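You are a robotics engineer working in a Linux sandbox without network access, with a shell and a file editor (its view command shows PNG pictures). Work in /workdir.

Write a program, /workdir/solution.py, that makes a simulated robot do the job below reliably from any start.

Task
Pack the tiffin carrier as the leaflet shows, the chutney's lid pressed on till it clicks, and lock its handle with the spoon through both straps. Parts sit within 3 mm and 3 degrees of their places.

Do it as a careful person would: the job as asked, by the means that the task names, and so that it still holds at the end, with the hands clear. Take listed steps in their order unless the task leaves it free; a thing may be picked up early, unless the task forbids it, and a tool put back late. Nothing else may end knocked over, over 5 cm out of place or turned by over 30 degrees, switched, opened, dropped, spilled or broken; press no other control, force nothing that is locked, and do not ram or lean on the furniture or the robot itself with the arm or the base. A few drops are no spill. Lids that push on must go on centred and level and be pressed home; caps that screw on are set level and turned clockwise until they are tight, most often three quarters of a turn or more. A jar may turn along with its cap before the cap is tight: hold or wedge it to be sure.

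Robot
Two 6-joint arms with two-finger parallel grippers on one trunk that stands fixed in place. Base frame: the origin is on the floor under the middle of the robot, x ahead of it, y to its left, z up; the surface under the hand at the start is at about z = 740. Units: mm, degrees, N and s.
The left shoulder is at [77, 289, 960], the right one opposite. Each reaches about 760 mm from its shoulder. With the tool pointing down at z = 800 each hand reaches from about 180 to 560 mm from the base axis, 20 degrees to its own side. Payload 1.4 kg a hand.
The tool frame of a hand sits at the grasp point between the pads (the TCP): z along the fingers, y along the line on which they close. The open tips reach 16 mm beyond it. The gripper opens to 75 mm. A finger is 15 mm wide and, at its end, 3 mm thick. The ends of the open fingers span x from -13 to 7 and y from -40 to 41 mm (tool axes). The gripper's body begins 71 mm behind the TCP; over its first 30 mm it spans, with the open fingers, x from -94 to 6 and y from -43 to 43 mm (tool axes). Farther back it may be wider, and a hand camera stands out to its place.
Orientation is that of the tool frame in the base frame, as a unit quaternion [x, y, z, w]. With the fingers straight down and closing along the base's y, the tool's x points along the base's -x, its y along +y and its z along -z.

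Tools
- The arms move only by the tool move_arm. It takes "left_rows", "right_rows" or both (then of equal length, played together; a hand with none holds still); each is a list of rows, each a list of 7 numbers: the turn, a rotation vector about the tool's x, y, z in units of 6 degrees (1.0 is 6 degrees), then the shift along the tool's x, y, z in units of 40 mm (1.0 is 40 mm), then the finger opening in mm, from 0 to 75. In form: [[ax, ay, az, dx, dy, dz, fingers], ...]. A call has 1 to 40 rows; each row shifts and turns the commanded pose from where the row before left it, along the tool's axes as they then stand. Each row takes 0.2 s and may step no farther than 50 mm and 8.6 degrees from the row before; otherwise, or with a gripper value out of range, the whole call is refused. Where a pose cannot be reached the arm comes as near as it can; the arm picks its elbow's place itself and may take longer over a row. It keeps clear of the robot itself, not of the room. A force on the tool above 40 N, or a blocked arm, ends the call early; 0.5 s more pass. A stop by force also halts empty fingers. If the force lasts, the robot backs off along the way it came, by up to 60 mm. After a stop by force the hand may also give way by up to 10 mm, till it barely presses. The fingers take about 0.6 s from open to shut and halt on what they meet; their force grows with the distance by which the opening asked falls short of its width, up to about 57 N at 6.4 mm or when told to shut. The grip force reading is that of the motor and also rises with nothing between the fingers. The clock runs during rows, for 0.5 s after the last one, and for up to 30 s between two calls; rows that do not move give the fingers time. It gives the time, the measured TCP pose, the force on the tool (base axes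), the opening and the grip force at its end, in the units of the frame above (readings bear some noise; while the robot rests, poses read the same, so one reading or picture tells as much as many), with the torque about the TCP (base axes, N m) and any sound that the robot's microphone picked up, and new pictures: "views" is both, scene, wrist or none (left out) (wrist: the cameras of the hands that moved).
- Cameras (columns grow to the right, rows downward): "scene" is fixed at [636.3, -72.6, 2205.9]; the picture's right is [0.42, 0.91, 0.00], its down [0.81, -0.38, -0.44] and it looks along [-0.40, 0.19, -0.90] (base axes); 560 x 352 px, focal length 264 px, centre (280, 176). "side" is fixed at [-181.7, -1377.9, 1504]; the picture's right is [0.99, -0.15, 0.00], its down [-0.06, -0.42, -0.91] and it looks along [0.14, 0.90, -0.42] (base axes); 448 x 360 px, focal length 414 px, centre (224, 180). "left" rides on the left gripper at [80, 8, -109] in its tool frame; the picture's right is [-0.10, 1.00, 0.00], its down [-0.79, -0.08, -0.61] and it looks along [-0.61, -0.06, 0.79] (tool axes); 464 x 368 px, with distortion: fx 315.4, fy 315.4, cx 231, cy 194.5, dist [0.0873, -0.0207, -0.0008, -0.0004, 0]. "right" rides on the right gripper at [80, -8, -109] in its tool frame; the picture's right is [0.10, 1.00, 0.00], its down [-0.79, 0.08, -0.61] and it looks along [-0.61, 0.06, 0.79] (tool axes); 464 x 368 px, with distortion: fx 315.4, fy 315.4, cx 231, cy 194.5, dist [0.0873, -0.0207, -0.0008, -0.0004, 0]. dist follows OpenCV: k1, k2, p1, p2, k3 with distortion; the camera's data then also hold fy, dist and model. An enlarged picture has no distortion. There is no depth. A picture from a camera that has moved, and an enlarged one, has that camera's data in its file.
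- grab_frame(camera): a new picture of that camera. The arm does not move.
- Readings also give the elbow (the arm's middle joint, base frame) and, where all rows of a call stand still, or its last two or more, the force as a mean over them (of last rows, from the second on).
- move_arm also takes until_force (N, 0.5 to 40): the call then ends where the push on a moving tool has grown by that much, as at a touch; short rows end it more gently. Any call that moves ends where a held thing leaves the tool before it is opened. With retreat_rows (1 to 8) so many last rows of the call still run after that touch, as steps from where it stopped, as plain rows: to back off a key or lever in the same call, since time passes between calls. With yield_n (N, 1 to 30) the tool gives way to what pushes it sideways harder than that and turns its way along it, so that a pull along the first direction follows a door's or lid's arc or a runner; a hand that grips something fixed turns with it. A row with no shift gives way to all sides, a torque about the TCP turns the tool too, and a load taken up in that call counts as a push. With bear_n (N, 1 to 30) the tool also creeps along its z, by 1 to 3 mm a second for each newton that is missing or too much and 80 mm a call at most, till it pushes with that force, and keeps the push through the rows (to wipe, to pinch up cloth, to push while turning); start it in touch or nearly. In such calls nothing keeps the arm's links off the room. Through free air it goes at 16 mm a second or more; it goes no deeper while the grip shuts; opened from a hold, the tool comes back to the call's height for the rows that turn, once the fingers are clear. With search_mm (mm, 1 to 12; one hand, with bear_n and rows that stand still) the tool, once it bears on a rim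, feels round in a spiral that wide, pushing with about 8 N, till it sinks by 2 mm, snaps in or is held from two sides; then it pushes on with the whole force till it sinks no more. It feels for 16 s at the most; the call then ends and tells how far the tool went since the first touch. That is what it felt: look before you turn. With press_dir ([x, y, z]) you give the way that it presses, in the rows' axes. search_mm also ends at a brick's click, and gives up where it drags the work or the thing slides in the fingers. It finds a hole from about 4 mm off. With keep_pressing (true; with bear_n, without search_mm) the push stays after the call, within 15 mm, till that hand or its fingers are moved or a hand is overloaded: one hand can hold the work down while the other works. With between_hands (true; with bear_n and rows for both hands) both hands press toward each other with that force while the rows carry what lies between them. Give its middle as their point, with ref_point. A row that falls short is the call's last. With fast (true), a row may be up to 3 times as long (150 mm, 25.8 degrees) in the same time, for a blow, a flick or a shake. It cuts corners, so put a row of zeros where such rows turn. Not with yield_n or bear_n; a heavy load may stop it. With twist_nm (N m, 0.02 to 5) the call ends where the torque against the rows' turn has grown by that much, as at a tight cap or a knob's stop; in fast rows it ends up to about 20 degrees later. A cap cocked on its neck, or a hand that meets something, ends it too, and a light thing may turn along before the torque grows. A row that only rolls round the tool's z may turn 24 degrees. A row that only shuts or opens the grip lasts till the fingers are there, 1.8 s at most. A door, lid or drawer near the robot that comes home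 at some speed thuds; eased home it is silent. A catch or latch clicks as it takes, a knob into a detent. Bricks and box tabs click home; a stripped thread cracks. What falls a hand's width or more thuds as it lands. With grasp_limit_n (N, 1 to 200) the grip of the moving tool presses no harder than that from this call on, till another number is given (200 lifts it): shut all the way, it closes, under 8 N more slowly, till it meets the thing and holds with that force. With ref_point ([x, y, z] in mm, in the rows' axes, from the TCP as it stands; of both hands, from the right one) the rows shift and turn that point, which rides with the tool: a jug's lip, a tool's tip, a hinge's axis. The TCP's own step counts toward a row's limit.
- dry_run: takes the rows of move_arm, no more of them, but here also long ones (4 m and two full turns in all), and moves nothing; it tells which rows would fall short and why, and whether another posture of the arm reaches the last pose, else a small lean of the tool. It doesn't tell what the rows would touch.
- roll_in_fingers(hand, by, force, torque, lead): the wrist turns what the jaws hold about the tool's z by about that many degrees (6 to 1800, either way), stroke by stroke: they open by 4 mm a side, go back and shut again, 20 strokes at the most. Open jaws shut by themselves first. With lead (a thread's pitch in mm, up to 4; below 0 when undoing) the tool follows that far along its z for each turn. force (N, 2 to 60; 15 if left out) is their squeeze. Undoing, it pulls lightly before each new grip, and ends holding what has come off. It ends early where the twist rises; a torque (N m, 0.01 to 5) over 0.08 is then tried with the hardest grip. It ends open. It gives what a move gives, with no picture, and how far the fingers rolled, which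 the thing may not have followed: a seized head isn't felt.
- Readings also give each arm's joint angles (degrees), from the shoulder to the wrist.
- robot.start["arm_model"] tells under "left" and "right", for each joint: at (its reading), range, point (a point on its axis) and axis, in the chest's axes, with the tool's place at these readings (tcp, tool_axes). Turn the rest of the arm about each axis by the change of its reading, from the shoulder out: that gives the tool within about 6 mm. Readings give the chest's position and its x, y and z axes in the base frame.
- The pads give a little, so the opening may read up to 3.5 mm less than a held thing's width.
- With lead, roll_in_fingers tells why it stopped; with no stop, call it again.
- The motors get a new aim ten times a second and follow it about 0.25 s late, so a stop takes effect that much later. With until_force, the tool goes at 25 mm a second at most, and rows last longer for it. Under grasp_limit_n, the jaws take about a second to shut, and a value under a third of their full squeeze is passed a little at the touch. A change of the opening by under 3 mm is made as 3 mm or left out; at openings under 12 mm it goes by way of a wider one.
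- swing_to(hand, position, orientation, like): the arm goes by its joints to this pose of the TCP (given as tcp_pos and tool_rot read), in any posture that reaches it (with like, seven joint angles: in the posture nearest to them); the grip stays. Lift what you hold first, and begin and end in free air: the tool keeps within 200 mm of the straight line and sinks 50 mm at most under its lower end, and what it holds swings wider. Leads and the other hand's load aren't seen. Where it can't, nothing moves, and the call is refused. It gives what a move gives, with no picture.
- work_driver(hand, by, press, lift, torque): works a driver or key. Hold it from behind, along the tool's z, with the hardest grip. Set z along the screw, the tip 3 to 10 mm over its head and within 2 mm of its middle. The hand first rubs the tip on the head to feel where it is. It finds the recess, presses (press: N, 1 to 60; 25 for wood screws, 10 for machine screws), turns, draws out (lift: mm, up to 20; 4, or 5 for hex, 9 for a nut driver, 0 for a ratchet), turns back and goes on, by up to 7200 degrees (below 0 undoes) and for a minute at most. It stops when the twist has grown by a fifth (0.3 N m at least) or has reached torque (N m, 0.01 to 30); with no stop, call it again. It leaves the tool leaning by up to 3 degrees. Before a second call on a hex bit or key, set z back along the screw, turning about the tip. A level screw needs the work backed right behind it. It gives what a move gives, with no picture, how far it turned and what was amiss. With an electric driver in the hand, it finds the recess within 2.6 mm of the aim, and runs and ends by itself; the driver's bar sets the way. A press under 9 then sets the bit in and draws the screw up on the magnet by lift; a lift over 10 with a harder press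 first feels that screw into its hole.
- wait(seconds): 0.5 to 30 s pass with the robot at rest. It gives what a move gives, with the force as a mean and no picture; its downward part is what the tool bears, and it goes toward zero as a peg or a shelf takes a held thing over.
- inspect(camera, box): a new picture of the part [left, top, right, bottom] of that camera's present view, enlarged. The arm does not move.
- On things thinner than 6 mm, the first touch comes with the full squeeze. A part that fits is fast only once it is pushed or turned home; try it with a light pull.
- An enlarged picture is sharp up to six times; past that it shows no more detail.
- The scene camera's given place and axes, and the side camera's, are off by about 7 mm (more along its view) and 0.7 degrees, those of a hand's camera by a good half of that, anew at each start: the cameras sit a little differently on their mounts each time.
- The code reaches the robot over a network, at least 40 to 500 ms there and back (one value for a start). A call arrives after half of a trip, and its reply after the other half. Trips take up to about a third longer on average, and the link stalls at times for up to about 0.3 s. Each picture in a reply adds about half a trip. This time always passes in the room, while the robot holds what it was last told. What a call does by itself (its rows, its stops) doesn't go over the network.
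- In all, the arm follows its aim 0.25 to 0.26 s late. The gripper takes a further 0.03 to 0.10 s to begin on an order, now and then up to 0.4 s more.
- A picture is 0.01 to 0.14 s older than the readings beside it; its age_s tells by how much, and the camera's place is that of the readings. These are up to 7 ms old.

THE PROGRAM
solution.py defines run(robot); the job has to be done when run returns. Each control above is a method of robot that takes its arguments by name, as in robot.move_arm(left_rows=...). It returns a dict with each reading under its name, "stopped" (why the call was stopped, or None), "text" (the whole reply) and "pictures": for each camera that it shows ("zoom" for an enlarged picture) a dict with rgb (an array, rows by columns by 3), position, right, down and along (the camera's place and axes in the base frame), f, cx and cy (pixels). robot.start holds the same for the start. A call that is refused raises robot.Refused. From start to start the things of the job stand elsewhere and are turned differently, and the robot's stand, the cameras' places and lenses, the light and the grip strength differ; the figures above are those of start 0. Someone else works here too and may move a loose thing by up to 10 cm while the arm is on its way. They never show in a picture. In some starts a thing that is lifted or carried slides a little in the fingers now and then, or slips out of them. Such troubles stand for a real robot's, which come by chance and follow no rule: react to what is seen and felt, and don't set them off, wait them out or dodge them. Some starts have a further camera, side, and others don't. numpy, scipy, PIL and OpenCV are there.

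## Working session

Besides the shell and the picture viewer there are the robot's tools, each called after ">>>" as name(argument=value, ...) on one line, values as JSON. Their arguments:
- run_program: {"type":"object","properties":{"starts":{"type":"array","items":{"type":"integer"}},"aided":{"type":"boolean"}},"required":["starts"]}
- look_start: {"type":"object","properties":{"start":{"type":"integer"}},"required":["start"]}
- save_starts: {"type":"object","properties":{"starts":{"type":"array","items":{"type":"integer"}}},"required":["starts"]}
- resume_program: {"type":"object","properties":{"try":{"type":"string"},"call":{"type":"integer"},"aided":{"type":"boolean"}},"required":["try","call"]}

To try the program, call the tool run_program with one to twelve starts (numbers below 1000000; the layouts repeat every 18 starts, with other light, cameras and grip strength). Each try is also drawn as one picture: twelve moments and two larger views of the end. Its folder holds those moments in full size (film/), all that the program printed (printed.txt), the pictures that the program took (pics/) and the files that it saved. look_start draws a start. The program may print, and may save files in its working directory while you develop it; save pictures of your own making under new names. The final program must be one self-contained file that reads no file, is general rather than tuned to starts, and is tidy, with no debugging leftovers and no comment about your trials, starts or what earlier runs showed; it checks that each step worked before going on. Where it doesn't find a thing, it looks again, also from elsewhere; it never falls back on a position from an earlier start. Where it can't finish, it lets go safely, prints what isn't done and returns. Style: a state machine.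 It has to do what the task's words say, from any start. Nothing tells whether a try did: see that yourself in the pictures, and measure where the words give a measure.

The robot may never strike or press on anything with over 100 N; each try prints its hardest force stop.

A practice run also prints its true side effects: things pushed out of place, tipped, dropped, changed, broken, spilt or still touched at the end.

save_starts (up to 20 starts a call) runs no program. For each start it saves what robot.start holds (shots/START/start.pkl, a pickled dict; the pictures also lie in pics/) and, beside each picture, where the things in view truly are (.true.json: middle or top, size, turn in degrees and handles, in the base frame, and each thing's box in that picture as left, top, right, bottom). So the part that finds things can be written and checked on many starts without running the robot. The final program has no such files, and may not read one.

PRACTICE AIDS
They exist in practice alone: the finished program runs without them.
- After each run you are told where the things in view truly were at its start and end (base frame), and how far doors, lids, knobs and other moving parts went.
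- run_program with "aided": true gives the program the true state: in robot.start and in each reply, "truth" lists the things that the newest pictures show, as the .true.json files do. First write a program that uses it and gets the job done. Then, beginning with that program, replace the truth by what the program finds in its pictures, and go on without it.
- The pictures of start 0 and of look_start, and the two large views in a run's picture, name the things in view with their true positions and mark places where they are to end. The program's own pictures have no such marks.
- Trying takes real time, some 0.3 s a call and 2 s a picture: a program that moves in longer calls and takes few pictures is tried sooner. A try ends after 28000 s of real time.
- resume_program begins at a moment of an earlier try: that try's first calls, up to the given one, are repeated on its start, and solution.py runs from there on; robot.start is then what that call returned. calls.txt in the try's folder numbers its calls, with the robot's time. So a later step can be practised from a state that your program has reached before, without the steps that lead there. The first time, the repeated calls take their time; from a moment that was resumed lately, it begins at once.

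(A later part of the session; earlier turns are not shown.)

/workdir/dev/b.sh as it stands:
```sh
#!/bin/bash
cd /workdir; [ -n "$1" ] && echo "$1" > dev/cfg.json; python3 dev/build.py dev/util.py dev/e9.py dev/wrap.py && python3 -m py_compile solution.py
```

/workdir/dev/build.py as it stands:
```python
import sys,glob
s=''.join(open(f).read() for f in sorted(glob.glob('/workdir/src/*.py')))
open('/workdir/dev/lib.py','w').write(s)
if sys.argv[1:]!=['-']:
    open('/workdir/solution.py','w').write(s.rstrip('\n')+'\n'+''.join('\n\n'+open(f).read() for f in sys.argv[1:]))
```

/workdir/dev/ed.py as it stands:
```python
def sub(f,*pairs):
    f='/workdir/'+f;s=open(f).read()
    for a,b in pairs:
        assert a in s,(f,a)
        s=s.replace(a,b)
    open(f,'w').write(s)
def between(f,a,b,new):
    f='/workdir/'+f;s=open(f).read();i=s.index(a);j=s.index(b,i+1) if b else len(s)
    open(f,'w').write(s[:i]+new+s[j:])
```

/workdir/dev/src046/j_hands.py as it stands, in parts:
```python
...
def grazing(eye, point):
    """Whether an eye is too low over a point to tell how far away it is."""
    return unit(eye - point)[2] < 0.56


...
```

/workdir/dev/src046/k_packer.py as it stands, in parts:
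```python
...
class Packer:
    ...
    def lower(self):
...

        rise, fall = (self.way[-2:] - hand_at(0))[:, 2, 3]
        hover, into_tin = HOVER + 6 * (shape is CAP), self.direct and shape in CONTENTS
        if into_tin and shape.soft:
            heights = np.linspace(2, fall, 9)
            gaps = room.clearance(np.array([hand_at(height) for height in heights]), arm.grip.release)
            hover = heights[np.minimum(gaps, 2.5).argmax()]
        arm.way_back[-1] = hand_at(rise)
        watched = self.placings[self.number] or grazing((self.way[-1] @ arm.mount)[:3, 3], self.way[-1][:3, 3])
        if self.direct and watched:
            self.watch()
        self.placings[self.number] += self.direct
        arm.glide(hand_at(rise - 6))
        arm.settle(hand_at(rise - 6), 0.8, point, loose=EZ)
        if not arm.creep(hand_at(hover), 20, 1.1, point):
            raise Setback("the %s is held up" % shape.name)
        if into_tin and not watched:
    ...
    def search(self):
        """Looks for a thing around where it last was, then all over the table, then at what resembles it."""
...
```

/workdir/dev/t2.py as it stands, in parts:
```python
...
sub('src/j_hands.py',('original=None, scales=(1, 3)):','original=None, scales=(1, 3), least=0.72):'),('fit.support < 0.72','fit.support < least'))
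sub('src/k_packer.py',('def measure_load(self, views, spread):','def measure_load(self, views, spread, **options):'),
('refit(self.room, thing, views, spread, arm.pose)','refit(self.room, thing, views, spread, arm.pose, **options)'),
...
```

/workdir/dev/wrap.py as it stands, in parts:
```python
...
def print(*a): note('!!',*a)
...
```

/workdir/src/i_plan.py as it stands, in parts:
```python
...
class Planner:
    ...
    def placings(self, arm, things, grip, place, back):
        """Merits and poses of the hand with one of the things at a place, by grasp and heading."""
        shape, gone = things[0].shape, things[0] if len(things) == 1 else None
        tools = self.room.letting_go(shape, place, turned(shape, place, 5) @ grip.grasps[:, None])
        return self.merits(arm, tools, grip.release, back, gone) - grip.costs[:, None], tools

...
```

```bash
cd /workdir && awk '$1>=408 && $1<=462' runs/046_start52/trace.txt | cut -c1-150; echo; awk '$1>=1140 && $1<=1190' runs/046_start43/trace.txt | cut -c1-150
```

```text
408 settle l [316.9 102.6 800.1] [0 0.3 0.4 0 0 0.2] F [1 -0.6 -1.2]
409 settle l [319.9 102.1 785.1] [0.1 0.3 0.8 0 -0.1 0.2] F [-0.9 -1.5 1.8]
409 settle l [319.9 102.1 785.1] [0.1 0.3 0.8 0 -0.1 0.2] F [-0.9 -1.5 1.8]
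410 fingers l (0, 200) 2.9 59.0
412 settle l [313.7 102.8 823.7] [-0.6 -0.9 -1.1 -0.1 0 0.] F [0 -0.4 -3.1]
413 settle l [308.6 102.1 849.1] [-0.3 -0.1 -0.6 -0.2 0.1 0.] F [0 0.6 -3.6]
414 F77 tin [99] [313.6 160.9 803.9] d [0.4 0.3 1 0.3 0.4 0.1] sup 0.91 seen 0.32 [0.2 0.1 0.3 0.1 0.1 0.]
414 -- sight 89 458
417 F78 tin [100] [485 7.7 742.3] d [-4.8 -3.1 0.4 0 0 0.] sup 1.00 seen 0.19 [0.3 0.5 0.9 0 0 0.]
417 F79 frame [100] [486.2 8.6 739.2] d [-0.6 0.4 0 0 0 -1.4] sup 0.97 seen 0.22 [0.2 0.1 0 0 0 0.2]
417 -- bring 90 458
420 F80 tin [101] [485.4 9.7 920.1] d [0.1 -0.1 0.3 0 -0.1 0.] sup 0.98 seen 0.32 [0.1 0.1 0.2 0.1 0.1 0.]
420 -- lower 90 458
425 settle l [429.4 26.2 958.1] [0.1 -0.2 0.5 0.2 -0.4 0.] F [1.7 -1.7 -1.9]
429 settle l [429.5 26.1 941.2] [0.8 -1.5 3 -0.3 -0.6 -0.2] F [-3.4 3.2 0.9]
433 settle l [429.4 26.1 923.8] [1.6 -3.5 15 -1.8 -1.4 -0.2] F [-1.9 2.5 5.]
433 !! Setback: the tin is held up
433 -- recover 90 458
434 fingers l (0.0, 200) 2.9 59.2
436 settle l [429.4 26.2 964.1] [-0.4 0.4 -0.5 0.3 0.1 0.] F [0.5 1.7 -3.7]
437 -- sight 90 458
439 F81 tin [102] [485.7 9.3 742.2] d [0.7 1.5 -0.1 0 0 0.] sup 0.97 seen 0.46 [0.2 0.3 0.6 0 0 0.]
439 F82 frame [102] [486.8 9.8 739.2] d [-0.1 -0.3 0 0 0 1.7] sup 0.95 seen 0.26 [0.2 0.1 0 0 0 0.2]
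439 -- bring 91 458
442 F83 tin [103] [486.7 8.9 921.1] d [0.1 0.4 0.1 -0.3 -0.2 0.] sup 0.98 seen 0.32 [0.1 0.1 0.2 0.1 0.1 0.]
442 -- lower 91 458
447 F84 frame [104] [489.2 11 739.7] d [2.5 1.2 0.5 0 0 0.1] sup 0.94 seen 0.59 [0.6 0.2 0.6 0 0 0.3]
447 F85 frame [105] [489.6 7.9 741.2] d [2.9 -2 2 0 0 0.7] sup 0.99 seen 0.60 [0.3 0.9 0.3 0 0 0.1]
447 F86 tin [104, 105] [484.6 8.2 919.9] d [-2 -0.6 -1.2 -0.2 -0.6 -0.1] sup 0.99 seen 1.19 [1 0.3 0.4 0.3 0.2 1.]
453 settle l [429.9 5.4 959.4] [-0.6 -0.4 0 0.3 -0.1 -0.] F [4.6 -3.8 0.]
455 settle l [429.3 5.1 942.1] [-0.4 -0.4 0.4 0 -0.1 -0.] F [5.5 -4.6 0.9]
456 settle l [429.4 5.1 924.9] [0 -0.7 1.3 0 -0.2 -0.] F [4.9 -4.1 0.9]
457 settle l [429.5 5.2 907.6] [-0.2 -0.5 -2.3 0.1 0 -0.] F [3.6 -2.8 0.9]
458 settle l [429.6 5.3 890.3] [-0.5 -0.2 -0.4 0.1 0 -0.] F [1.9 -1.5 -0.7]
459 settle l [429.7 5.3 873.] [0 -0.6 0.6 -0.1 -0.2 0.1] F [-0.6 -0.3 0.]

1141 settle l [342.8 347.5 780.4] [-0.7 -0.1 -1 0 0.2 -0.1] F [-0.3 0 -2.1]
1146 settle l [342.8 347.4 765.5] [0.9 0.5 -0.6 0.1 -0.1 0.1] F [3.1 1.2 -2.2]
1147 settle l [342.8 347.4 765.5] [0.1 0.3 -0.1 0.1 -0.1 0.1] F [3 0.7 -1.7]
1148 fingers l (0, 200) 2.2 58.2
1150 settle l [341.4 347.1 805.] [1.5 0.8 1.4 0.1 0 -0.1] F [1.5 0.8 -3.]
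1151 settle l [342.8 347.4 830.5] [-0.9 0.4 -0.8 0 0.4 0.3] F [0 0.5 -3.1]
1152 F240 lid [251] [400.2 349.8 803.8] d [-0.1 0.3 -0.2 0.2 0 -0.] sup 1.00 seen 0.38 [0.1 0.1 0.3 0.2 0.2 0.]
1152 -- sight 182 443
1154 F241 tin [252] [482.7 163 826.6] d [-0.6 0.2 -0.2 0 0 0.] sup 0.89 seen 0.26 [0.1 0.1 0.6 0 0 0.]
1154 F242 frame [252] [484.1 161.6 739.5] d [-0.4 -0.2 0 0 0 0.2] sup 0.97 seen 0.33 [0.1 0.4 0 0 0 0.3]
1154 -- bring 183 443
1156 F243 lid [253] [481.6 164.2 918.6] d [0 0.1 -0.1 -0.1 0.1 0.] sup 0.99 seen 0.38 [0.1 0.1 0.2 0.1 0.2 0.]
1156 -- lower 183 443
1158 settle l [426.1 174.1 939.] [-0.7 0.3 0.6 -0.2 0.2 0.1] F [-1.5 1.2 -3.1]
1162 settle l [425.8 174.2 920.9] [-1.7 1.7 6.2 -0.6 0.2 0.3] F [1.7 1.1 6.6]
1162 !! Setback: the lid is held up
1162 -- recover 183 443
1163 fingers l (0.0, 200) 2.2 58.1
1165 settle l [426.1 174.1 945.] [-1 0.2 0.2 -0.3 0.2 -0.] F [1.2 -0.8 -2.4]
1166 -- sight 183 443
1168 F244 tin [254] [482.6 162.7 826.5] d [-0.1 -0.3 -0.2 0 0 0.] sup 0.92 seen 0.29 [0.2 0.2 0.6 0 0 0.]
1168 F245 frame [254] [484 161.5 739.3] d [0 0.2 0 0 0 -0.] sup 1.00 seen 0.28 [0.1 0.2 0 0 0 0.2]
1168 -- bring 183 443
1171 F246 lid [255] [482.3 163 918.5] d [-0.2 0 -0.7 -0.3 0.6 0.] sup 0.95 seen 0.39 [0.1 0.1 0.2 0.1 0.2 0.]
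1171 -- lower 183 443
1176 F247 frame [256] [484.2 161.4 739.2] d [0.2 0 -0.1 0 0 -0.] sup 0.92 seen 0.40 [0.1 0.5 0.7 0 0 0.3]
1176 F248 frame [257] [486.5 162.5 739.2] d [2.5 1 0 0 0 -0.] sup 0.96 seen 0.49 [1.2 0.3 0.3 0 0 0.1]
1176 F249 lid [256, 257] [481.9 164 919.3] d [-0.4 0.9 0.8 0 0.4 0.2] sup 0.87 seen 1.57 [1.1 0.2 0.2 0.1 0.1 1.1]
1180 settle l [443.3 203.6 937.8] [-0.5 0.4 0.3 -0.2 0.1 0.3] F [4.9 -0.5 0.1]
1182 settle l [443 203.7 919.8] [0.1 0.3 1.1 -0.2 -0.2 -0.] F [0.5 0.1 1.3]
1183 settle l [443.3 203.6 901.5] [-0.6 0.7 -0.9 0 0.3 -0.] F [2.9 -0.4 1.]
1184 settle l [443.3 203.6 901.5] [-0.2 0 -1 -0.3 0.2 -0.] F [-0.7 -0.1 -1.6]
1186 settle l [443.3 203.6 892.] [0.5 1.1 2.8 0.1 -0.1 0.1] F [-0.6 -0.4 1.5]
1186 -- release 188 443
1187 fingers l (13,) 13.2 0.1
1188 settle l [443.9 204.7 919.8] [1.1 -0.1 -1 0 0.1 0.] F [-0.8 -0.4 -1.7]
1189 settle l [443.8 204.7 944.8] [0.3 0.1 0.6 -0.1 -0.3 0.] F [-0.2 -0.1 -2.8]
```

```bash
cd /workdir && cat src/h_room.py
```

```text
# ----------------------------------------------------------------------------------------------
# The room: clearances, routes and viewpoints
# ----------------------------------------------------------------------------------------------

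LIFT = 55 * EZ
FROM_ABOVE, FROM_BESIDE = 0.8, 0.4   # sines of the angles at which a camera looks down
PARKED = np.array([-25.0, -10, 90, 60, 90, 0])
UNSURVEYED = Shape("unsurveyed space", boxes=[[(150, -900, 900), (900, 900, 915)], [(650, -900, 900), (660, 900, 1030)],
                                              [(300, 660, 900), (900, 900, 990)]])
NEIGHBOURS = Shape("things beside the job", boxes=[[(330, 5, 0), (1200, 900, 100)], [(330, 80, 0), (1200, 900, 250)]])
ROOM_FOR_HAND = Shape("hand", boxes=[[(-105, -70, -170), (120, 70, -45)], [(-70, -60, -45), (20, 60, 25)]])


class Room:
    """What is known to stand on the table, and how the arms get past it."""

    def __init__(self, arms):
        self.arms, self.things, self.frame, self.bare = arms, [], None, None
        self.fixtures = [STAND, Thing(UNSURVEYED, np.eye(4))]
        self.floor, self.left_edge = UNSURVEYED.boxes[0][1, 2], 0.0
        self.rng = np.random.default_rng(0)
        arms[0].twin, arms[1].twin = arms[::-1]

    def add(self, things):
        """Notes things of the job. Others are taken to stand beyond the leftmost of them."""
        self.things += things
        self.left_edge = max(self.left_edge, *(thing.skin[:, 1].max() for thing in things))
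        self.fixtures[2:] = [Thing(NEIGHBOURS, shift(0, self.left_edge, TABLE_Z))]

    @contextmanager
    def keeping_above(self, height):
        """Within this, the hands reckon with unknown things of some height."""
        self.floor += height
        try:
            yield
        finally:
            self.floor -= height

    def on_carrier(self, at):
        return length((at - self.frame.pose)[:2, 3]) < 55

    def way_off(self, shape, at):
        """The straight move that frees a thing from where it sits."""
        if not self.on_carrier(at):
            return LIFT
        if shape is SPOON:
            return (180 - (at - self.frame.pose)[:3, 3] @ at[:3, 0]) * at[:3, 0]
        if shape in (TIN, LID, HANDLE):
            return (self.frame.pose[2, 3] + FRAME.top + 12 - at[2, 3]) * EZ
        return 35 * EZ if shape is CAP else LIFT

    def letting_go(self, shape, place, tools):
        """Where a hand opens that has a thing at its place in these poses. Fingers have no room beside food
        that is all the way down in a tin, so they open with their tips just above where its middle will be."""
        falls = transform(place, shape.middle)[2] + 6 - transform(tools, FINGER[0, 0] * EZ)[..., 2:]
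        return pose(at=np.maximum(falls, 2) * EZ) @ tools if shape.soft and self.on_carrier(place) else tools

    def loads(self):
        """The things in the hands, where they now are."""
        for arm in self.arms:
            if arm.held:
                arm.held.pose = arm.pose @ arm.grasp
        return [arm.held for arm in self.arms if arm.held]

    def body_of(self, arm, hand=ROOM_FOR_HAND):
        """An arm as things that are in the other one's way."""
        joints = arm.chain.frames(arm.q)[1]
        links = Shape("arm", rods=[[a, b, 55] for a, b in itertools.pairwise(joints[:4])],
                      balls=[[p, (70, 70, 70)] for p in joints[2:5]])
        held = [Thing(arm.held.shape, arm.pose @ arm.grasp)] if arm.held else []
        return [Thing(links, np.eye(4)), Thing(hand, arm.pose), *held]

    def screening(self, arm):
        """The parts of the robot that may be in the way of an arm's camera."""
        return [STAND, *self.body_of(arm.twin, Hand(arm.twin.width))[:2]]

    def clearance(self, tools, opening, without=None, held=None, most=12):
        """How far the hand at these poses, with a thing held in its frame, stays from the things."""
        things = [thing for thing in self.things if thing is not without]
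        skin = np.vstack([np.zeros((0, 3))] + [thing.skin for thing in things])
        gaps = gap_to(things, transform(tools, finger_corners(opening)[:, :3].reshape(-1, 3)), most).min(1)
        for first in range(0, len(tools), 100):
            local = transform(inverse(tools[first:first + 100]), skin)
            i, j = np.nonzero(np.all(np.abs(local - [8, 0, -92]) < np.add([102, 64, 108], most), axis=-1))
            np.minimum.at(gaps, first + i, Hand(opening).distance(local[i, j]))
            if held and things:
                gaps[first:first + 100] = np.minimum(gaps[first:first + 100], gap_to([held], local, most).min(1))
        return gaps

    def elbow_room(self, arm, q, opening, held=None, most=40):
        """How far the arm in these postures stays from the fixtures, the other arm and its own shoulder,
        and how far its forearm stays from the things."""
        tools, joints, _ = arm.chain.frames(arm.link_angles(q))
        load = [transform(held.pose, held.shape.skin[::3])] if held else []
        points = transform(tools, np.vstack([hand_points(opening), *load]))
        motor = 1.6 * joints[:, 4:5] - 0.6 * transform(tools, [WRIST])
        forearm = np.concatenate([np.linspace(joints[:, 2], joints[:, 3], 7, axis=1), motor], 1)
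        own = np.concatenate([joints[:, :1] - 20 * EZ, np.linspace(joints[:, 1], joints[:, 2], 7, axis=1)], 1)
        around_it = self.fixtures + self.body_of(arm.twin)
        return np.min([gap_to(around_it, points, most).min(1),
                       gap_to(around_it + self.things, forearm, most + 42).min(1) - 42,
                       length(points[:, :, None] - own[:, None]).min((1, 2)) - 45], axis=0)

    def leeway(self, arm, q, most=40):
        """How far the arm in these postures, as it now is, stays from everything."""
        opening, tools = max(arm.width, arm.opening), arm.pose_at(q)
        held = arm.held and Thing(arm.held.shape, arm.grasp)
        points = np.vstack([hand_points(opening), *([transform(held.pose, held.shape.skin)] if held else [])])
        return np.min([self.elbow_room(arm, q, opening, held, most), self.clearance(tools, opening, None, held, most),
                       transform(tools, points)[..., 2].min(1) - self.floor], axis=0)

    def postures(self, arm, count):
        """Random postures with the hand over the table."""
        q = self.rng.uniform([-45, -50, 45, -75, 25, -105], [95, 70, 160, 80, 155, 105], (count, 6))
        tools = arm.chain.forward(q)
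        x, y, z = tools[:, :3, 3].T
        return q[(x > 190) & (np.abs(y) < 620) & (z > 955) & (z < 1200) & (tools[:, 2, 2] < 0.3)]

    def risks(self, arm, q):
        """Weights of postures, so that things are carried low and well inside the table's edges."""
        spots = arm.chain.forward(q)[:, :3, 3]
        return 1 + bool(arm.held) * (edge_risk(spots) + np.maximum(0, spots[:, 2] - 800) / 100)

    def route(self, arm, goal):
        """The shortest way to a posture that keeps well clear of everything, of some random ones and of
        those that begin back along the arm's trail."""
        ends = np.array([arm.q, goal])
        raised = [[q] + [r for r in arm.joints_for(pose(at=np.outer([50, 110], EZ)) @ arm.pose_at(q))
                         if arm.chain.margin(r) > 0] + [q - [0, 12, 0, 0, 0, 0]] for q in ends]
        routes = [[a, b] for a in raised[0] for b in raised[1]]
        for a, b in routes * 14:
            via = (a + b) / 2 + self.rng.normal(size=6) * self.rng.uniform(0, 1) * [25, 20, 20, 15, 10, 20]
            via[1] -= self.rng.uniform(0, 25)
            if arm.chain.margin(via) > 0:
                routes.append([a, via, b])
        routes += [[*arm.trail[:count + 1], b] for count in range(len(arm.trail)) for b in raised[1]]
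        routes += [[via] for via in self.postures(arm, 1200)]
        at_ends = self.leeway(arm, ends) - 1.5
        paths = [joint_path([ends[0], *vias, goal], np.clip(at_ends.min() / 6, 0.8, 2.5)) for vias in routes]
        lengths = [length(np.diff(path, axis=0) * [1, 1, 0.7, 0.4, 0.4, 0.2]) @ self.risks(arm, path[1:]) for path in paths]
        for wanted, most_tilt in ((30, 14), (16, 25)):
            for i in np.argsort(lengths):
                tools = arm.pose_at(paths[i])
                if arm.held and arm.held.shape is CUP and tilt_of(tools @ arm.grasp).max() > most_tilt:
                    continue
                gone = np.abs(paths[i][:, None] - ends).max(-1)
                needed = np.minimum(wanted, (at_ends + 0.5 * gone).min(1))
                if all(np.all(self.leeway(arm, paths[i][k::4]) >= needed[k::4]) for k in range(4)):
                    return [q for q in routes[i] if np.abs(q - ends).max(1).min() > 0] + [goal]
        raise Setback("no free way for the %s arm" % arm.side)

    def travel(self, arm, goal):
        if np.abs(goal - arm.q).max() > 1:
            route = self.route(arm, goal)
            arm.trail = [*route[-2::-1], arm.q, *arm.trail][:10]
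            arm.swing(*route, step=3 if arm.held else 5)

    def park(self):
        for arm in self.arms:
            if not arm.held:
                self.travel(arm, PARKED)

    def viewpoint(self, arm, points, eyes, steepness):
        """A posture, and its worth, from which the camera sees points well and not as from other eyes."""
        middle, count = points.mean(0), 4000
        nearest = np.clip(3.4 * length(points - middle).max(), 200, 360)
        ways = unit(self.rng.normal(size=(count, 3)) + 1.6 * steepness * EZ)
        ranges = nearest + self.rng.exponential(70, count)
        sideways = unit(np.cross(ways, self.rng.normal(size=(count, 3))))
        rots = np.stack([sideways, np.cross(sideways, ways), -ways], -1) @ turn(EX, -15)
        cameras = pose(rots, middle + ranges[:, None] * ways)
        q = arm.joints_for(cameras @ inverse(arm.mount), rounds=3)
        worth = -ranges / 400 - 3 * (ways[:, 2] - steepness) ** 2 - np.abs(q - arm.q).max(1) / 400
        for eye in eyes:
            worth -= 1.5 * np.clip(ways @ unit(eye - middle), 0, 1) ** 4
        index = np.flatnonzero(arm.chain.margin(q) > 3)
        index = index[np.argsort(-worth[index])[:400]]
        index = index[self.leeway(arm, q[index]) > 25][:40] if len(index) else index
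        if not len(index):
            return None, -np.inf
        hiding, some = self.things + self.loads() + self.screening(arm), thinned(points, 40)
        seen = [in_sight(hiding, some, camera[:3, 3]) & in_picture(camera, some) for camera in cameras[index]]
        worth = worth[index] + 3 * np.mean(seen, axis=1)
        return q[index[worth.argmax()]], worth.max()

    def sighting(self, arm, tool, points):
        """A posture with the hand close to a pose, and turned like it, whose camera sees some points."""
        steps = np.arange(-140, 141, 28)
        offsets = grid(steps, steps, [0, 35, 70, 120])
        tools, points = pose(at=offsets) @ tool, thinned(points, 40)
        local, eye = transform(inverse(tools), points), arm.mount[:3, 3]
        x, y, z = np.moveaxis(transform(inverse(arm.mount), local), -1, 0)
        seen = (np.abs(x) < 0.68 * z) & (y > -0.56 * z) & (y < 0.3 * z)
        for reach in range(80, 150, 4):
            seen[seen] = Hand(arm.width).distance(eye + reach * unit(local[seen] - eye)) > 2
        if arm.held:
            seen[seen] = in_sight([Thing(arm.held.shape, arm.grasp)], local[seen], eye)
        worth = np.minimum(seen.mean(1), 0.85) - length(offsets) / 450
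        q = arm.joints_for(tools)
        index = np.flatnonzero(arm.chain.margin(q) > 1)
        index = index[np.argsort(-worth[index])[:120]]
        index = index[self.leeway(arm, q[index]) > 14]
        if not len(index):
            raise Setback("the %s hand cannot get a view there" % arm.side)
        return q[index[0]]

    def look(self, arm, points):
        view = arm.look_at(points)
        view.screening = self.screening(arm)
        return view

    def views_of(self, points, *steepnesses):
        """Pictures of some points from different sides, taken by whichever hands are empty."""
        views = []
        for _ in range(len(steepnesses) + 3):
            eyes, steepness = [view.pose[:3, 3] for view in views], steepnesses[len(views)]
            options = [(*self.viewpoint(arm, points, eyes, steepness), arm) for arm in self.arms if not arm.held]
            q, _, arm = max(options, key=lambda option: option[1])
            if q is not None:
                with suppress(Setback):
                    self.travel(arm, q)
                    views.append(self.look(arm, points))
            if len(views) == len(steepnesses):
                return views
        raise Setback("no hand can get a view")

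    def tour(self, with_leaflet):
        """Pictures of the whole table."""
        views = []
        for arm in self.arms:
            self.park()
            for q in [] if arm.held else self.survey_postures(arm, with_leaflet):
                with suppress(Setback):
                    self.travel(arm, q)
                    views.append(arm.look())
        self.park()
        return views

    def survey_postures(self, arm, with_leaflet):
        """Postures from which the camera sees the arm's side of the table a few times over, and
        others, as unlike as can be, from which it sees the print of the leaflet behind the things."""
        q = self.postures(arm, 16000)
        q = q[self.leeway(arm, q) > 35]
        cameras = arm.pose_at(q) @ arm.mount
        table = grid(np.arange(170, 790, 40), arm.sign * np.arange(-80, 680, 40), [TABLE_Z])
        ways = table - cameras[:, None, :3, 3]
        worth = in_picture(cameras, table) * unit(ways)[..., 2] ** 2 / np.maximum(length(ways), 330) ** 2
        worth /= worth.max(0) + 1e-12
        chosen, seen = [], np.zeros(len(table))
        for _ in range(13):
            chosen.append(np.argmax(np.sqrt(worth) @ (seen + 0.15) ** -2))
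            seen += worth[chosen[-1]]
        backdrop = grid([800], np.arange(-150, 351, 50), [820, 880, 940])
        facing = np.flatnonzero(in_picture(cameras, backdrop).mean(1) > 0.6)
        for _ in range(12 * with_leaflet):
            unlike = length(((q[facing, None] - q[chosen[12:]]) / q[facing].std(0))).min(1)
            chosen.append(facing[unlike.argmax()])
        tour = [arm.q]
        while chosen:
            tour.append(q[chosen.pop(np.abs(q[chosen] - tour[-1]).max(1).argmin())])
        return tour[1:]


def edge_risk(spots):
    """Grows toward the table's near edges, over which a thing could roll."""
    return np.maximum(0, np.maximum(290 - spots[:, 0], -230 - spots[:, 1])) / 25


def in_picture(cameras, points):
    """Whether hand cameras at these poses show the points beyond their open fingers."""
    x, y, z = np.moveaxis(transform(inverse(cameras), points), -1, 0)
    return (y > -0.56 * z) & (np.abs(x) < 0.67 * z) & ((y < -0.15 * z) | (np.abs(x) < 0.22 * z) & (y < 0.3 * z))
```

```bash
cd /workdir && for s in 37 38 41 43 51 52; do echo "== $s"; grep 'PLACED' runs/046_start$s/trace.txt | grep -i " tin\| lid\|handle\|spoon" | cut -c1-100; done; ls runs/046_start37 | grep -v state | head -20
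```

```text
== 37
== 38
== 41
== 43
== 51
== 52
calls.pkl
calls.txt
film
film.png
fits.pkl
log000.pkl
log001.pkl
log002.pkl
log003.pkl
log004.pkl
log005.pkl
log006.pkl
log007.pkl
log008.pkl
log009.pkl
log010.pkl
log011.pkl
log012.pkl
log013.pkl
log014.pkl
```

```bash
cd /workdir && cat dev/wrap.py | head -120; ls runs/046_start37 | grep -v "state\|log"; grep -c . runs/046_start37/trace.txt; grep '==' runs/046_start37/trace.txt | head -12 | cut -c1-160
```

```text
_run=run
CALLS=[];FITS=[];TRACE=open('trace.txt','w')
np.set_printoptions(suppress=True,linewidth=170,precision=1)
import re
CALL0=[0]
import builtins
def print(*a): note('!!',*a)
def note(*a): builtins.print(re.sub(' +',' ',' '.join(map(str,(CALL0[0]+len(CALLS),)+a))).replace('[ ','[').replace(' ]',']').replace('-0. ','0 ').replace('. ',' '),file=TRACE,flush=True)
class Spy:
    def __init__(s,r): s.r=r;s.start=r.start;s.Refused=r.Refused
    def __getattr__(s,n):
        def f(**k):
            o=getattr(s.r,n)(**k);CALLS.append((n,k,{a:b for a,b in o.items() if a!='pictures'}))
            x=[l for l in o['text'].split('\n') if not l.startswith(('left','right','time','chest','taken'))]
            if o['stopped'] or x and n!='inspect': note('!!',n,o['stopped'],x)
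            return o
        return f
def hook(cls,name,after):
    old=getattr(cls,name)
    def new(*a,**k):
        r=old(*a,**k);after(r,*a,**k);return r
    setattr(cls,name,new)
def _seen(v,*a,**k): v.n=NV[0];keep(v,'',call=len(CALLS))
hook(Arm,'look',_seen);hook(Arm,'look_at',_seen)
QUIET=[0]
def _fit(r,f,shape,guess,views,spread,others=(),axes=None):
    if QUIET[0]: return
    ns=[getattr(v,'n',-1) for v in views]
    FITS.append(dict(shape=shape.name,guess=guess,views=ns,spread=spread,others=[(t.shape.name,t.pose) for t in others],axes=axes,parts=[(t.shape.name,t.pose) for t in getattr(shape,"parts",[])],**f.__dict__))
    note('F%d'%(len(FITS)-1),shape.name,ns,f.pose[:3,3],'d',twist_between(guess,f.pose),'sup %.2f seen %.2f'%(f.support,f.seen),f.doubt)
hook(Arm,'bear',lambda r,a,rest,pt,f:note('bear',f[2],transform(a.pose,pt)-transform(a.pose_at(rest),pt),a.q-rest,'F',np.array(a.reply[a.side+'_force'])))
hook(Fit,'__init__',_fit)
hook(Arm,'settle',lambda r,a,g,*x,**k:note('settle',a.side[0],g[:3,3],twist_between(g,a.pose),'F',np.array(a.reply[a.side+'_force'])))
hook(Arm,'fingers',lambda r,a,*x,**k:note('fingers',a.side[0],x,a.width,a.reply[a.side+'_finger_force']))
def run(robot):
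    try: _run(Spy(robot))
    finally: save();pickle.dump(CALLS,open('calls.pkl','wb'));pickle.dump(FITS,open('fits.pkl','wb'))
calls.pkl
calls.txt
film
film.png
fits.pkl
pics
printed.txt
solution.py
trace.txt
953
104 == MOVE 0 tin l 80,15,0 -103,15,0 m-0.2 
158 == PLACED [-0.5 -1.7 0.5] t1.1 
160 == MOVE 2 paddu l 50,-15,-5 26,-15,-5 m-3.1 
214 == PLACED [0.2 0.2 -0.] t0.0 [1]
215 == MOVE 1 paddu l -150,0,10 -24,0,10 m-3.6 
265 == PLACED [0.6 1 0.] t0.0 
267 == MOVE 4 paddu l -30,30,-10 -29,30,-10 m-5.1 
313 == PLACED [-0.1 0.1 -1.4] t0.0 [3]
315 == MOVE 3 paddu r -50,20,10 26,20,10 m-5.9 
364 == NUDGE 3 paddu l 26,20,5 26,20,5 m0.0 
389 == PLACED [-0.5 -0.1 -0.3] t0.0 
390 == MOVE 5 tin l 60,10,0 -99,10,0 m-0.2 
```

```bash
cd /workdir && for s in 37 38 41 43 51 52; do echo "== $s"; grep '== \|OFF' runs/046_start$s/trace.txt | grep -A1 "MOVE [0-9]* \(tin\|lid\|handle\|spoon\)" | grep -v '^--' | cut -c1-60 | paste - - ; done; cat dev/e9.py; cat dev/acc.py | head -60
```

```text
== 37
104 == MOVE 0 tin l 80,15,0 -103,15,0 m-0.2 	158 == PLACED [-0.5 -1.7 0.5] t1.1 
390 == MOVE 5 tin l 60,10,0 -99,10,0 m-0.2 	446 == PLACED [0.9 -0.4 0.4] t0.5 
715 == MOVE 9 tin l -60,10,0 -74,10,0 m-0.2 	754 == PLACED [1.2 -0.5 -0.2] t0.4 
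999 == MOVE 14 lid l 80,0,0 46,0,0 m-0.9 	1035 == PLACED [-0.1 -1.1 0.6] t0.4 
1037 == MOVE 15 handle l -108,-10,20 -94,-10,20 m-0.7 	1069 == PLACED [0.8 0.5 1.] t0.6 
1070 == MOVE 16 spoon r 83,10,0 86,10,0 m-0.2 	1095 == MOVE 16 spoon r 84,40,-1 86,40,0 m-1.7 
1185 == PLACED [0.5 1.1 -0.1] t0.6 	
== 38
102 == MOVE 0 tin l 40,15,0 -96,15,0 m-0.2 	169 == PLACED [1.6 -0.1 -0.1] t0.9 
418 == MOVE 5 tin l -30,15,0 -106,15,0 m-0.2 	468 == PLACED [0.4 -0.9 0.2] t0.4 
628 == MOVE 9 tin l 40,15,0 -106,15,0 m-0.2 	675 == PLACED [0 -0.1 0.4] t0.1 
901 == MOVE 14 lid l 60,0,0 64,0,0 m-1.0 	938 == PLACED [1.2 -1.3 0.7] t1.2 
939 == MOVE 15 handle l -93,15,10 -81,15,10 m-0.3 	983 == PLACED [1.7 1.1 0.9] t0.3 
985 == MOVE 16 spoon r 92,0,0 99,0,0 m-0.4 	1066 == PLACED [0.5 -0.8 0.5] t0.4 
== 41
104 == MOVE 0 tin r 160,20,0 114,20,0 m-0.3 	165 == PLACED [0.1 -0.9 0.4] t0.8 
370 == MOVE 5 tin l 60,25,0 -77,25,0 m-0.3 	418 == PLACED [1 -1 -0.6] t0.8 
595 == MOVE 9 tin l -20,25,0 -87,25,0 m-0.3 	653 == PLACED [0.9 -0.2 1.2] t0.5 
1021 == MOVE 14 lid l 70,-5,0 68,-5,0 m-1.4 	1056 == PLACED [0.5 -0.1 0.4] t0.7 
1058 == MOVE 15 handle l -107,20,20 -77,20,20 m-0.4 	1101 == PLACED [0.7 1.2 0.9] t0.7 
1103 == MOVE 16 spoon r -97,5,0 -77,5,0 m-0.5 	1174 == PLACED [0.1 0.8 -0.1] t1.0 
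== 43
103 == MOVE 0 tin l 10,15,0 21,15,0 m-0.2 	160 == PLACED [-1.2 -0.5 0.7] t1.0 
392 == MOVE 5 tin l -70,10,0 26,10,0 m-0.2 	446 == PLACED [0.7 -0.3 -1.] t0.1 
730 == MOVE 9 tin l 130,15,0 17,15,0 m-0.2 	770 == PLACED [1.6 -1.2 0.4] t0.8 
1131 == MOVE 14 lid l 90,0,0 76,0,0 m-1.2 	1195 == PLACED [-0.5 -0.2 1.2] t0.4 
1196 == MOVE 15 handle l 96,10,-10 12,10,-10 m-0.2 	1245 == PLACED [-0.7 -0.3 1.1] t0.2 
1246 == MOVE 16 spoon r 85,30,0 12,30,0 m-0.4 	1332 == PLACED [-0.5 -0.8 0.2] t1.0 
== 51
106 == MOVE 0 tin l 40,10,0 -118,10,0 m-0.2 	163 == PLACED [-1.3 -0.7 -0.6] t0.4 
359 == MOVE 5 tin l 80,10,0 -113,10,0 m-0.2 	416 == PLACED [-1.1 0.9 1.1] t0.7 
547 == MOVE 9 tin l -50,10,0 -73,10,0 m-0.2 	560 == MOVE 9 tin l 130,10,0 47,10,0 m-0.2 
608 == PLACED [0.1 0.2 0.2] t0.3 	838 == MOVE 14 lid l -70,0,0 -58,0,0 m-1.0 
872 == PLACED [1.1 0.1 0.4] t1.5 	874 == MOVE 15 handle l 84,10,0 -103,10,0 m-0.2 
911 == PLACED [-0.7 -0.3 0.6] t0.3 	912 == MOVE 16 spoon r 102,20,0 77,20,0 m-0.4 
989 == PLACED [0.2 0.1 0.4] t0.1 	
== 52
104 == MOVE 0 tin l 10,15,0 -101,15,0 m-0.2 	154 == PLACED [0.3 -1.8 0.1] t0.1 
401 == MOVE 5 tin l 0,15,0 -101,15,0 m-0.2 	479 == PLACED [0.2 -0.7 0.5] t0.4 
def run(robot):
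    import json,glob,time
    cfg=json.load(open('/workdir/dev/cfg.json'))
    if 'resume' in cfg:
        p,name=load_state(sorted(glob.glob('/workdir/runs/%s*/state%04d*'%tuple(cfg['resume'])),key=os.path.getmtime)[0],robot);state=getattr(p,cfg.get('state',name));CALL0[0]=cfg['resume'][1]
        p.__dict__.setdefault('misses',{n:0 for n in p.packed});p.planner.__dict__.setdefault('failed',[]);p.room.__dict__.setdefault('left_edge',0)
        for a in p.arms:
            a.__dict__.setdefault('grip',None)
            if a.doubt.ndim==3: a.lag,a.load,a.doubt=FRICTION_LAG.copy(),0.,np.diag(np.r_[AIM_DOUBT,np.full(6,.06),0]**2)
        exec(cfg.get('exec',''))
    else:
        p=Packer(robot);state=p.survey
        if cfg.get('scene'):
            s=next(s for s in(0,3,4,7,8,11,13,17) if pickle.load(open(f'/workdir/shots/{s}/start.pkl','rb'))['left_tcp_pos']==robot.start['left_tcp_pos'])
            load_scene(p.arms,p.room,s);p.room.park();state=p.orient
    while state:
        n=state.__name__;QUIET[0]=n=='survey'
        p.survey_views=p.survey_views if not p.room.frame else []
        dump_state((p,n),'state%04d_%s.pkl'%(CALL0[0]+len(CALLS),n),robot)
        if n=='choose' and len(p.packed)>=cfg.get('upto',99) or sum(p.setbacks.values())>cfg.get('setbacks',99): break
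        if n in('fetch','nudge'): m=p.move;note('== '+('MOVE' if n=='fetch' else 'NUDGE'),p.number,m.thing.shape.name,m.arm.side[0],hpr(m.to_thing[-1]),hpr(m.to_place[-1]),'m%.1f'%m.merit,'' if p.direct else 'RELAY')
        else: note('--',n,round(time.process_time()),__import__('resource').getrusage(0).ru_maxrss//1000)
        state=p.step(state)
        if n=='check' and p.direct and state==p.choose: t=p.move.thing;note('== PLACED' if p.number in p.packed else '!! OFF',transform(inverse(p.place(p.number)),t.pose[:3,3]),'t%.1f'%tilt_of(t.pose),[k for k in range(p.number) if k not in p.packed] or '')
def hpr(T):
    h,r,p=Rotation.from_matrix(T[:3,:3]@FINGERS_DOWN).as_euler('ZXY',degrees=True);return '%d,%d,%d'%(round(h),round(-p),round(r))
"""acc.py RUN: error budget of each placing of contents"""
from dv import *
np.set_printoptions(precision=1,sign='+',floatmode='fixed')
rows=[]
for d in sorted(sum((glob.glob(f'/workdir/runs/{r}*') for r in sys.argv[1:]),[])):
    fs=sorted(glob.glob(d+'/state*'),key=lambda f:(int(os.path.basename(f)[5:9]),os.path.getmtime(f)));calls=pickle.load(open(d+'/calls.pkl','rb'));c0=int(os.path.basename(fs[0])[5:9])
    for i,f in enumerate(fs):
        if not f.endswith('release.pkl'): continue
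        p,_=load_state(f);a=p.move.arm
        if not p.direct or a.held.shape not in CONTENTS or a.held.shape is CAP: continue
        n=int(os.path.basename(f)[5:9]);t,=p.room.loads();pl=p.place(p.number);e0=t.middle-transform(pl,t.shape.middle);w=a.width
        a.read(calls[n-c0][2]);t,=p.room.loads();e1=t.middle-transform(pl,t.shape.middle)
        nx=[g for g in fs[i+1:] if g.endswith('check.pkl')]
        if not nx: continue
        m=int(os.path.basename(nx[0])[5:9]);nx=[g for g in fs if int(os.path.basename(g)[5:9])>m]
        q,_=load_state(nx[0]);e2=(q.move.thing.pose-q.place(p.number))[:3,3]
        h=hpr(a.pose);R=turn(EZ,h[0]);g=transform(a.grasp,t.shape.middle)
        print(d[-2:],'%2d'%p.number,t.shape.name[:5].ljust(5),a.side[0],'%4d %3d %3d'%tuple(h),'w%.1f %.1f'%(w,a.width),'g',g,'set',e0,'open',e1-e0,'res',e2[:2],'rest',(e2-e1)[:2],'hand',((e2-e1)@R)[:2],'again'*int(p.placings[p.number]>1))
        rows.append(np.r_[e0[:2],(e1-e0)[:2],e2[:2],(e2-e1)[:2],((e2-e1)@R)[:2]])
print(np.mean(rows,0),np.std(rows,0))
```

```bash
cd /workdir && awk '$1>=1070 && $1<=1112' runs/046_start37/trace.txt | cut -c1-150; python3 -c "
from PIL import Image
print(Image.open('runs/046_start41/film.png').size)"; ls runs/046_start41/film
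```

```text
1070 == MOVE 16 spoon r 83,10,0 86,10,0 m-0.2 
1071 fingers r (44,) 43.9 0.0
1073 F242 spoon [210] [567.4 -146.9 754.5] d [0.2 0.3 -0.3 0 0 0.1] sup 1.00 seen 0.82 [0.1 0.4 0.5 0 0 0.1]
1074 settle r [555 -254.2 794.7] [-0.3 -0.2 -1.5 -0.1 0.4 -0.3] F [-0.6 0.3 1.1]
1075 F243 spoon [211] [567.4 -146.4 754.6] d [0 0.5 0.1 0 0 0.1] sup 1.00 seen 0.72 [0.1 0.4 0.5 0 0 0.1]
1076 settle r [555.1 -252.3 779.1] [0.6 0 1.4 0 0 0.2] F [0.4 0.8 1.5]
1077 settle r [555.5 -250.3 765.] [-0.2 -0.3 0.3 0 0 0.1] F [0.1 -0.7 0.6]
1077 settle r [555.5 -250.3 765.] [-0.2 -0.3 0.3 0 0 0.1] F [0.1 -0.7 0.6]
1078 fingers r (18, 200) 26.5 47.6
1080 !! move_arm stopped in row 8 (right hand): the held thing left the tool; the commanded pose is now the measured one ['stopped in row 8 (right han
1080 !! Setback: the right arm was stopped: stopped in row 8 (right hand): the held thing left the tool; the commanded pose is now the measured one
1080 -- recover 178 461
1083 fingers r (18.0, 200) 18.0 0.0
1086 fingers r (38,) 38.0 0.1
1087 fingers r (75,) 75.1 0.1
1087 -- choose 178 461
1087 -- search 178 461
1093 F244 spoon [212, 213, 214] [566.6 -153.3 752.1] d [1.1 -1.2 -2.9 -0.1 -0.5 -0.5] sup 0.95 seen 2.38 [0.2 0.3 0.2 0.2 0.7 0.1]
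1093 F245 spoon [213, 212, 214] [568.3 -161 745.9] d [-0.2 6.2 3.9 0.1 -0.1 -0.2] sup 0.79 seen 2.13 [0.2 0.5 0.3 0.2 0.7 0.2]
1093 F246 spoon [212, 213, 214] [566.8 -153.2 751.9] d [-4.8 -7.1 9.9 -0.1 -0.6 -0.5] sup 0.94 seen 2.39 [0.2 0.3 0.2 0.2 0.7 0.1]
1093 F247 spoon [212, 213, 214] [530.8 -316.2 891.] d [-1.8 0.9 1.7 0.4 -0.3 -0.1] sup 0.45 seen 0.61 [0.9 1.1 1.3 0.5 0.7 0.3]
1093 F248 spoon [213, 212, 214] [705.1 -280.3 751.6] d [4.6 -2.1 -3.4 -0.6 -0.4 -0.7] sup 0.66 seen 0.50 [1.2 1.2 1.1 0.7 0.7 1.1]
1093 F249 spoon [214, 212, 213] [778.5 -47.1 742.] d [0 0 0 0 0 0.] sup 0.00 seen 0.03 [3 3 2.5 0.8 0.8 2.]
1093 -- choose 183 461
1095 == MOVE 16 spoon r 84,40,-1 86,40,0 m-1.7 
1096 fingers r (44,) 43.9 0.0
1098 F250 spoon [215] [565.1 -153.4 754.] d [-1.5 -0.1 1.9 0 0 0.2] sup 0.97 seen 0.77 [0.1 0.6 0.3 0 0 0.]
1103 settle r [551.5 -273.6 787.7] [0 0.4 -1.1 0 0 -0.] F [6.5 -1.5 -1.5]
1104 F251 spoon [216] [565.4 -151.9 755.] d [0.2 0.7 1.3 0 0 -0.1] sup 0.98 seen 0.80 [0.1 0.5 0.2 0 0 0.]
1105 settle r [552.4 -266.5 774.5] [-0.3 -0.2 0.5 0 -0.3 -0.1] F [0 -1.2 1.3]
1107 settle r [553.2 -259.7 762.4] [0.5 -0.5 1.1 0.1 -0.1 0.1] F [-4.9 0.9 0.8]
1108 settle r [553.2 -259.7 762.4] [0.2 -0.4 0.6 -0.4 0.1 -0.1] F [-1.6 -0.1 0.1]
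1109 fingers r (18, 200) 26.5 47.4
1112 settle r [551.9 -274.6 799.5] [0.8 -0.7 1.1 0.1 -0.1 0.3] F [-1.4 0.9 -2.2]
(1280, 1000)
00_0s.png
01_59s.png
02_153s.png
03_257s.png
04_434s.png
05_673s.png
06_1045s.png
07_1291s.png
08_1597s.png
09_1974s.png
10_2698s.png
11_3010s.png
```

```bash
cd /workdir && python3 - <<'E'
import sys; sys.path.insert(0,'/workdir/dev')
from ed import *
sub('src/k_packer.py',("watched = self.placings[self.number] or grazing(","watched = not into_tin or self.placings[self.number] or grazing("))
E
cd dev && export OMP_NUM_THREADS=1 OPENBLAS_NUM_THREADS=1 && timeout 550 python3 acc.py 046 > acc046.txt 2>&1; tail -1 acc046.txt; python3 - <<'E'
import re,numpy as np
rows=[]
for l in open('/workdir/dev/acc046.txt'):
    m=re.search(r'res \[(.*?)\]',l)
    if m:
        v=np.array(m.group(1).split(),float);rows.append((l.split()[2],np.hypot(*v),'again' in l))
        if np.hypot(*v)>2.2: print(l.rstrip())
for k in set(r[0] for r in rows):
    x=np.array([r[1] for r in rows if r[0]==k and not r[2]]);print(k,len(x),np.median(x).round(1),(x>1.6).mean().round(2))
E
```

```text
[+0.0 +0.0 -0.1 -0.0 +0.0 -0.0 +0.0 -0.0 +0.2 +0.1] [+0.7 +0.5 +0.5 +0.3 +1.1 +1.1 +1.3 +1.2 +1.4 +1.1]
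37  7 idli  l   72   4   0 w42.1 48.1 g [ -2.0  -0.0 +13.9] set [-0.3 +1.6 -3.4] open [+0.3 -0.2 +0.2] res [-3.5 -0.6] rest [-3.4 -2.1] hand [-3.0 +2.6] again
37  6 idli  l  -84   5  -4 w42.8 47.9 g [-1.8 -0.0 +9.7] set [-0.1 +0.1 +9.7] open [-0.0 +0.0 -0.0] res [-1.0 -2.0] rest [-0.9 -2.2] hand [+2.1 -1.1]
41  8 idli  r   13  40   0 w42.3 48.3 g [-2.2 +2.0 +7.2] set [+1.9 +0.5 +6.2] open [-0.6 -0.2 -0.3] res [-0.0 -5.2] rest [-1.3 -5.5] hand [-2.5 -5.0]
43  8 idli  l  -79  40   0 w41.6 48.8 g [ +0.2  -0.5 +12.1] set [+0.0 -0.0 +2.0] open [-0.7 +0.2 -0.2] res [-2.3 -1.7] rest [-1.7 -1.9] hand [+1.5 -2.0]
45  1 paddu r  142  20 -10 w33.1 42.2 g [ -1.5  +0.0 +10.8] set [ +0.3  -0.3 +10.3] open [-1.2 -0.8 -1.5] res [-3.1 -0.6] rest [-2.2 +0.6] hand [+2.1 +0.9]
45  4 paddu l  -33  25 -10 w32.7 41.8 g [ +2.9  -0.5 +13.4] set [-0.1 +0.3 +2.6] open [-0.4 +0.2 +0.2] res [+5.3 -2.4] rest [+5.8 -2.9] hand [+6.4 +0.7]
48  8 idli  r   13  40   0 w42.3 48.4 g [ -3.0  -0.8 +15.5] set [-0.2 +0.4 +2.1] open [+0.7 +0.5 +1.1] res [+3.6 +3.9] rest [+3.1 +3.1] hand [+3.7 +2.3]
49  1 paddu l  -39   0  10 w33.0 42.0 g [-2.7 -0.0 +7.2] set [ +0.3  +0.3 +12.9] open [+0.2 +0.3 +0.2] res [+2.8 +1.9] rest [+2.2 +1.2] hand [+1.0 +2.3]
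49  6 idli  l  -95  10  -4 w42.2 48.2 g [ -5.6  +0.0 +11.9] set [ -0.2  -0.2 +11.8] open [-0.2 +0.0 -0.2] res [-1.2 +2.3] rest [-0.8 +2.4] hand [-2.3 -1.0]
49  6 idli  l  -60 -10   0 w41.6 48.4 g [ -4.1  +0.0 +13.4] set [-3.1 +0.9 +0.4] open [+0.6 -0.3 -0.3] res [-1.6 -1.8] rest [+0.8 -2.3] hand [+2.4 -0.4] again
52  6 idli  l  -60   5   0 w41.5 48.4 g [ -1.2  -0.0 +11.8] set [-0.9 +1.3 +2.3] open [+0.1 -0.1 -0.3] res [-0.9 +3.8] rest [-0.1 +2.5] hand [-2.3 +1.2] again
52  6 idli  l  -60   5  -1 w42.3 48.1 g [ -3.6  -0.0 +10.7] set [+1.0 -0.5 +2.0] open [+0.0 -0.0 +0.0] res [+1.2 +2.3] rest [+0.2 +2.8] hand [-2.3 +1.6] again
laddu 12 1.0 0.25
paddu 48 0.8 0.17
idli 29 0.9 0.28
chutn 7 0.8 0.14
```

```bash
cd /workdir && dev/b.sh '{"setbacks":10}'
```

```text
(no output)
```

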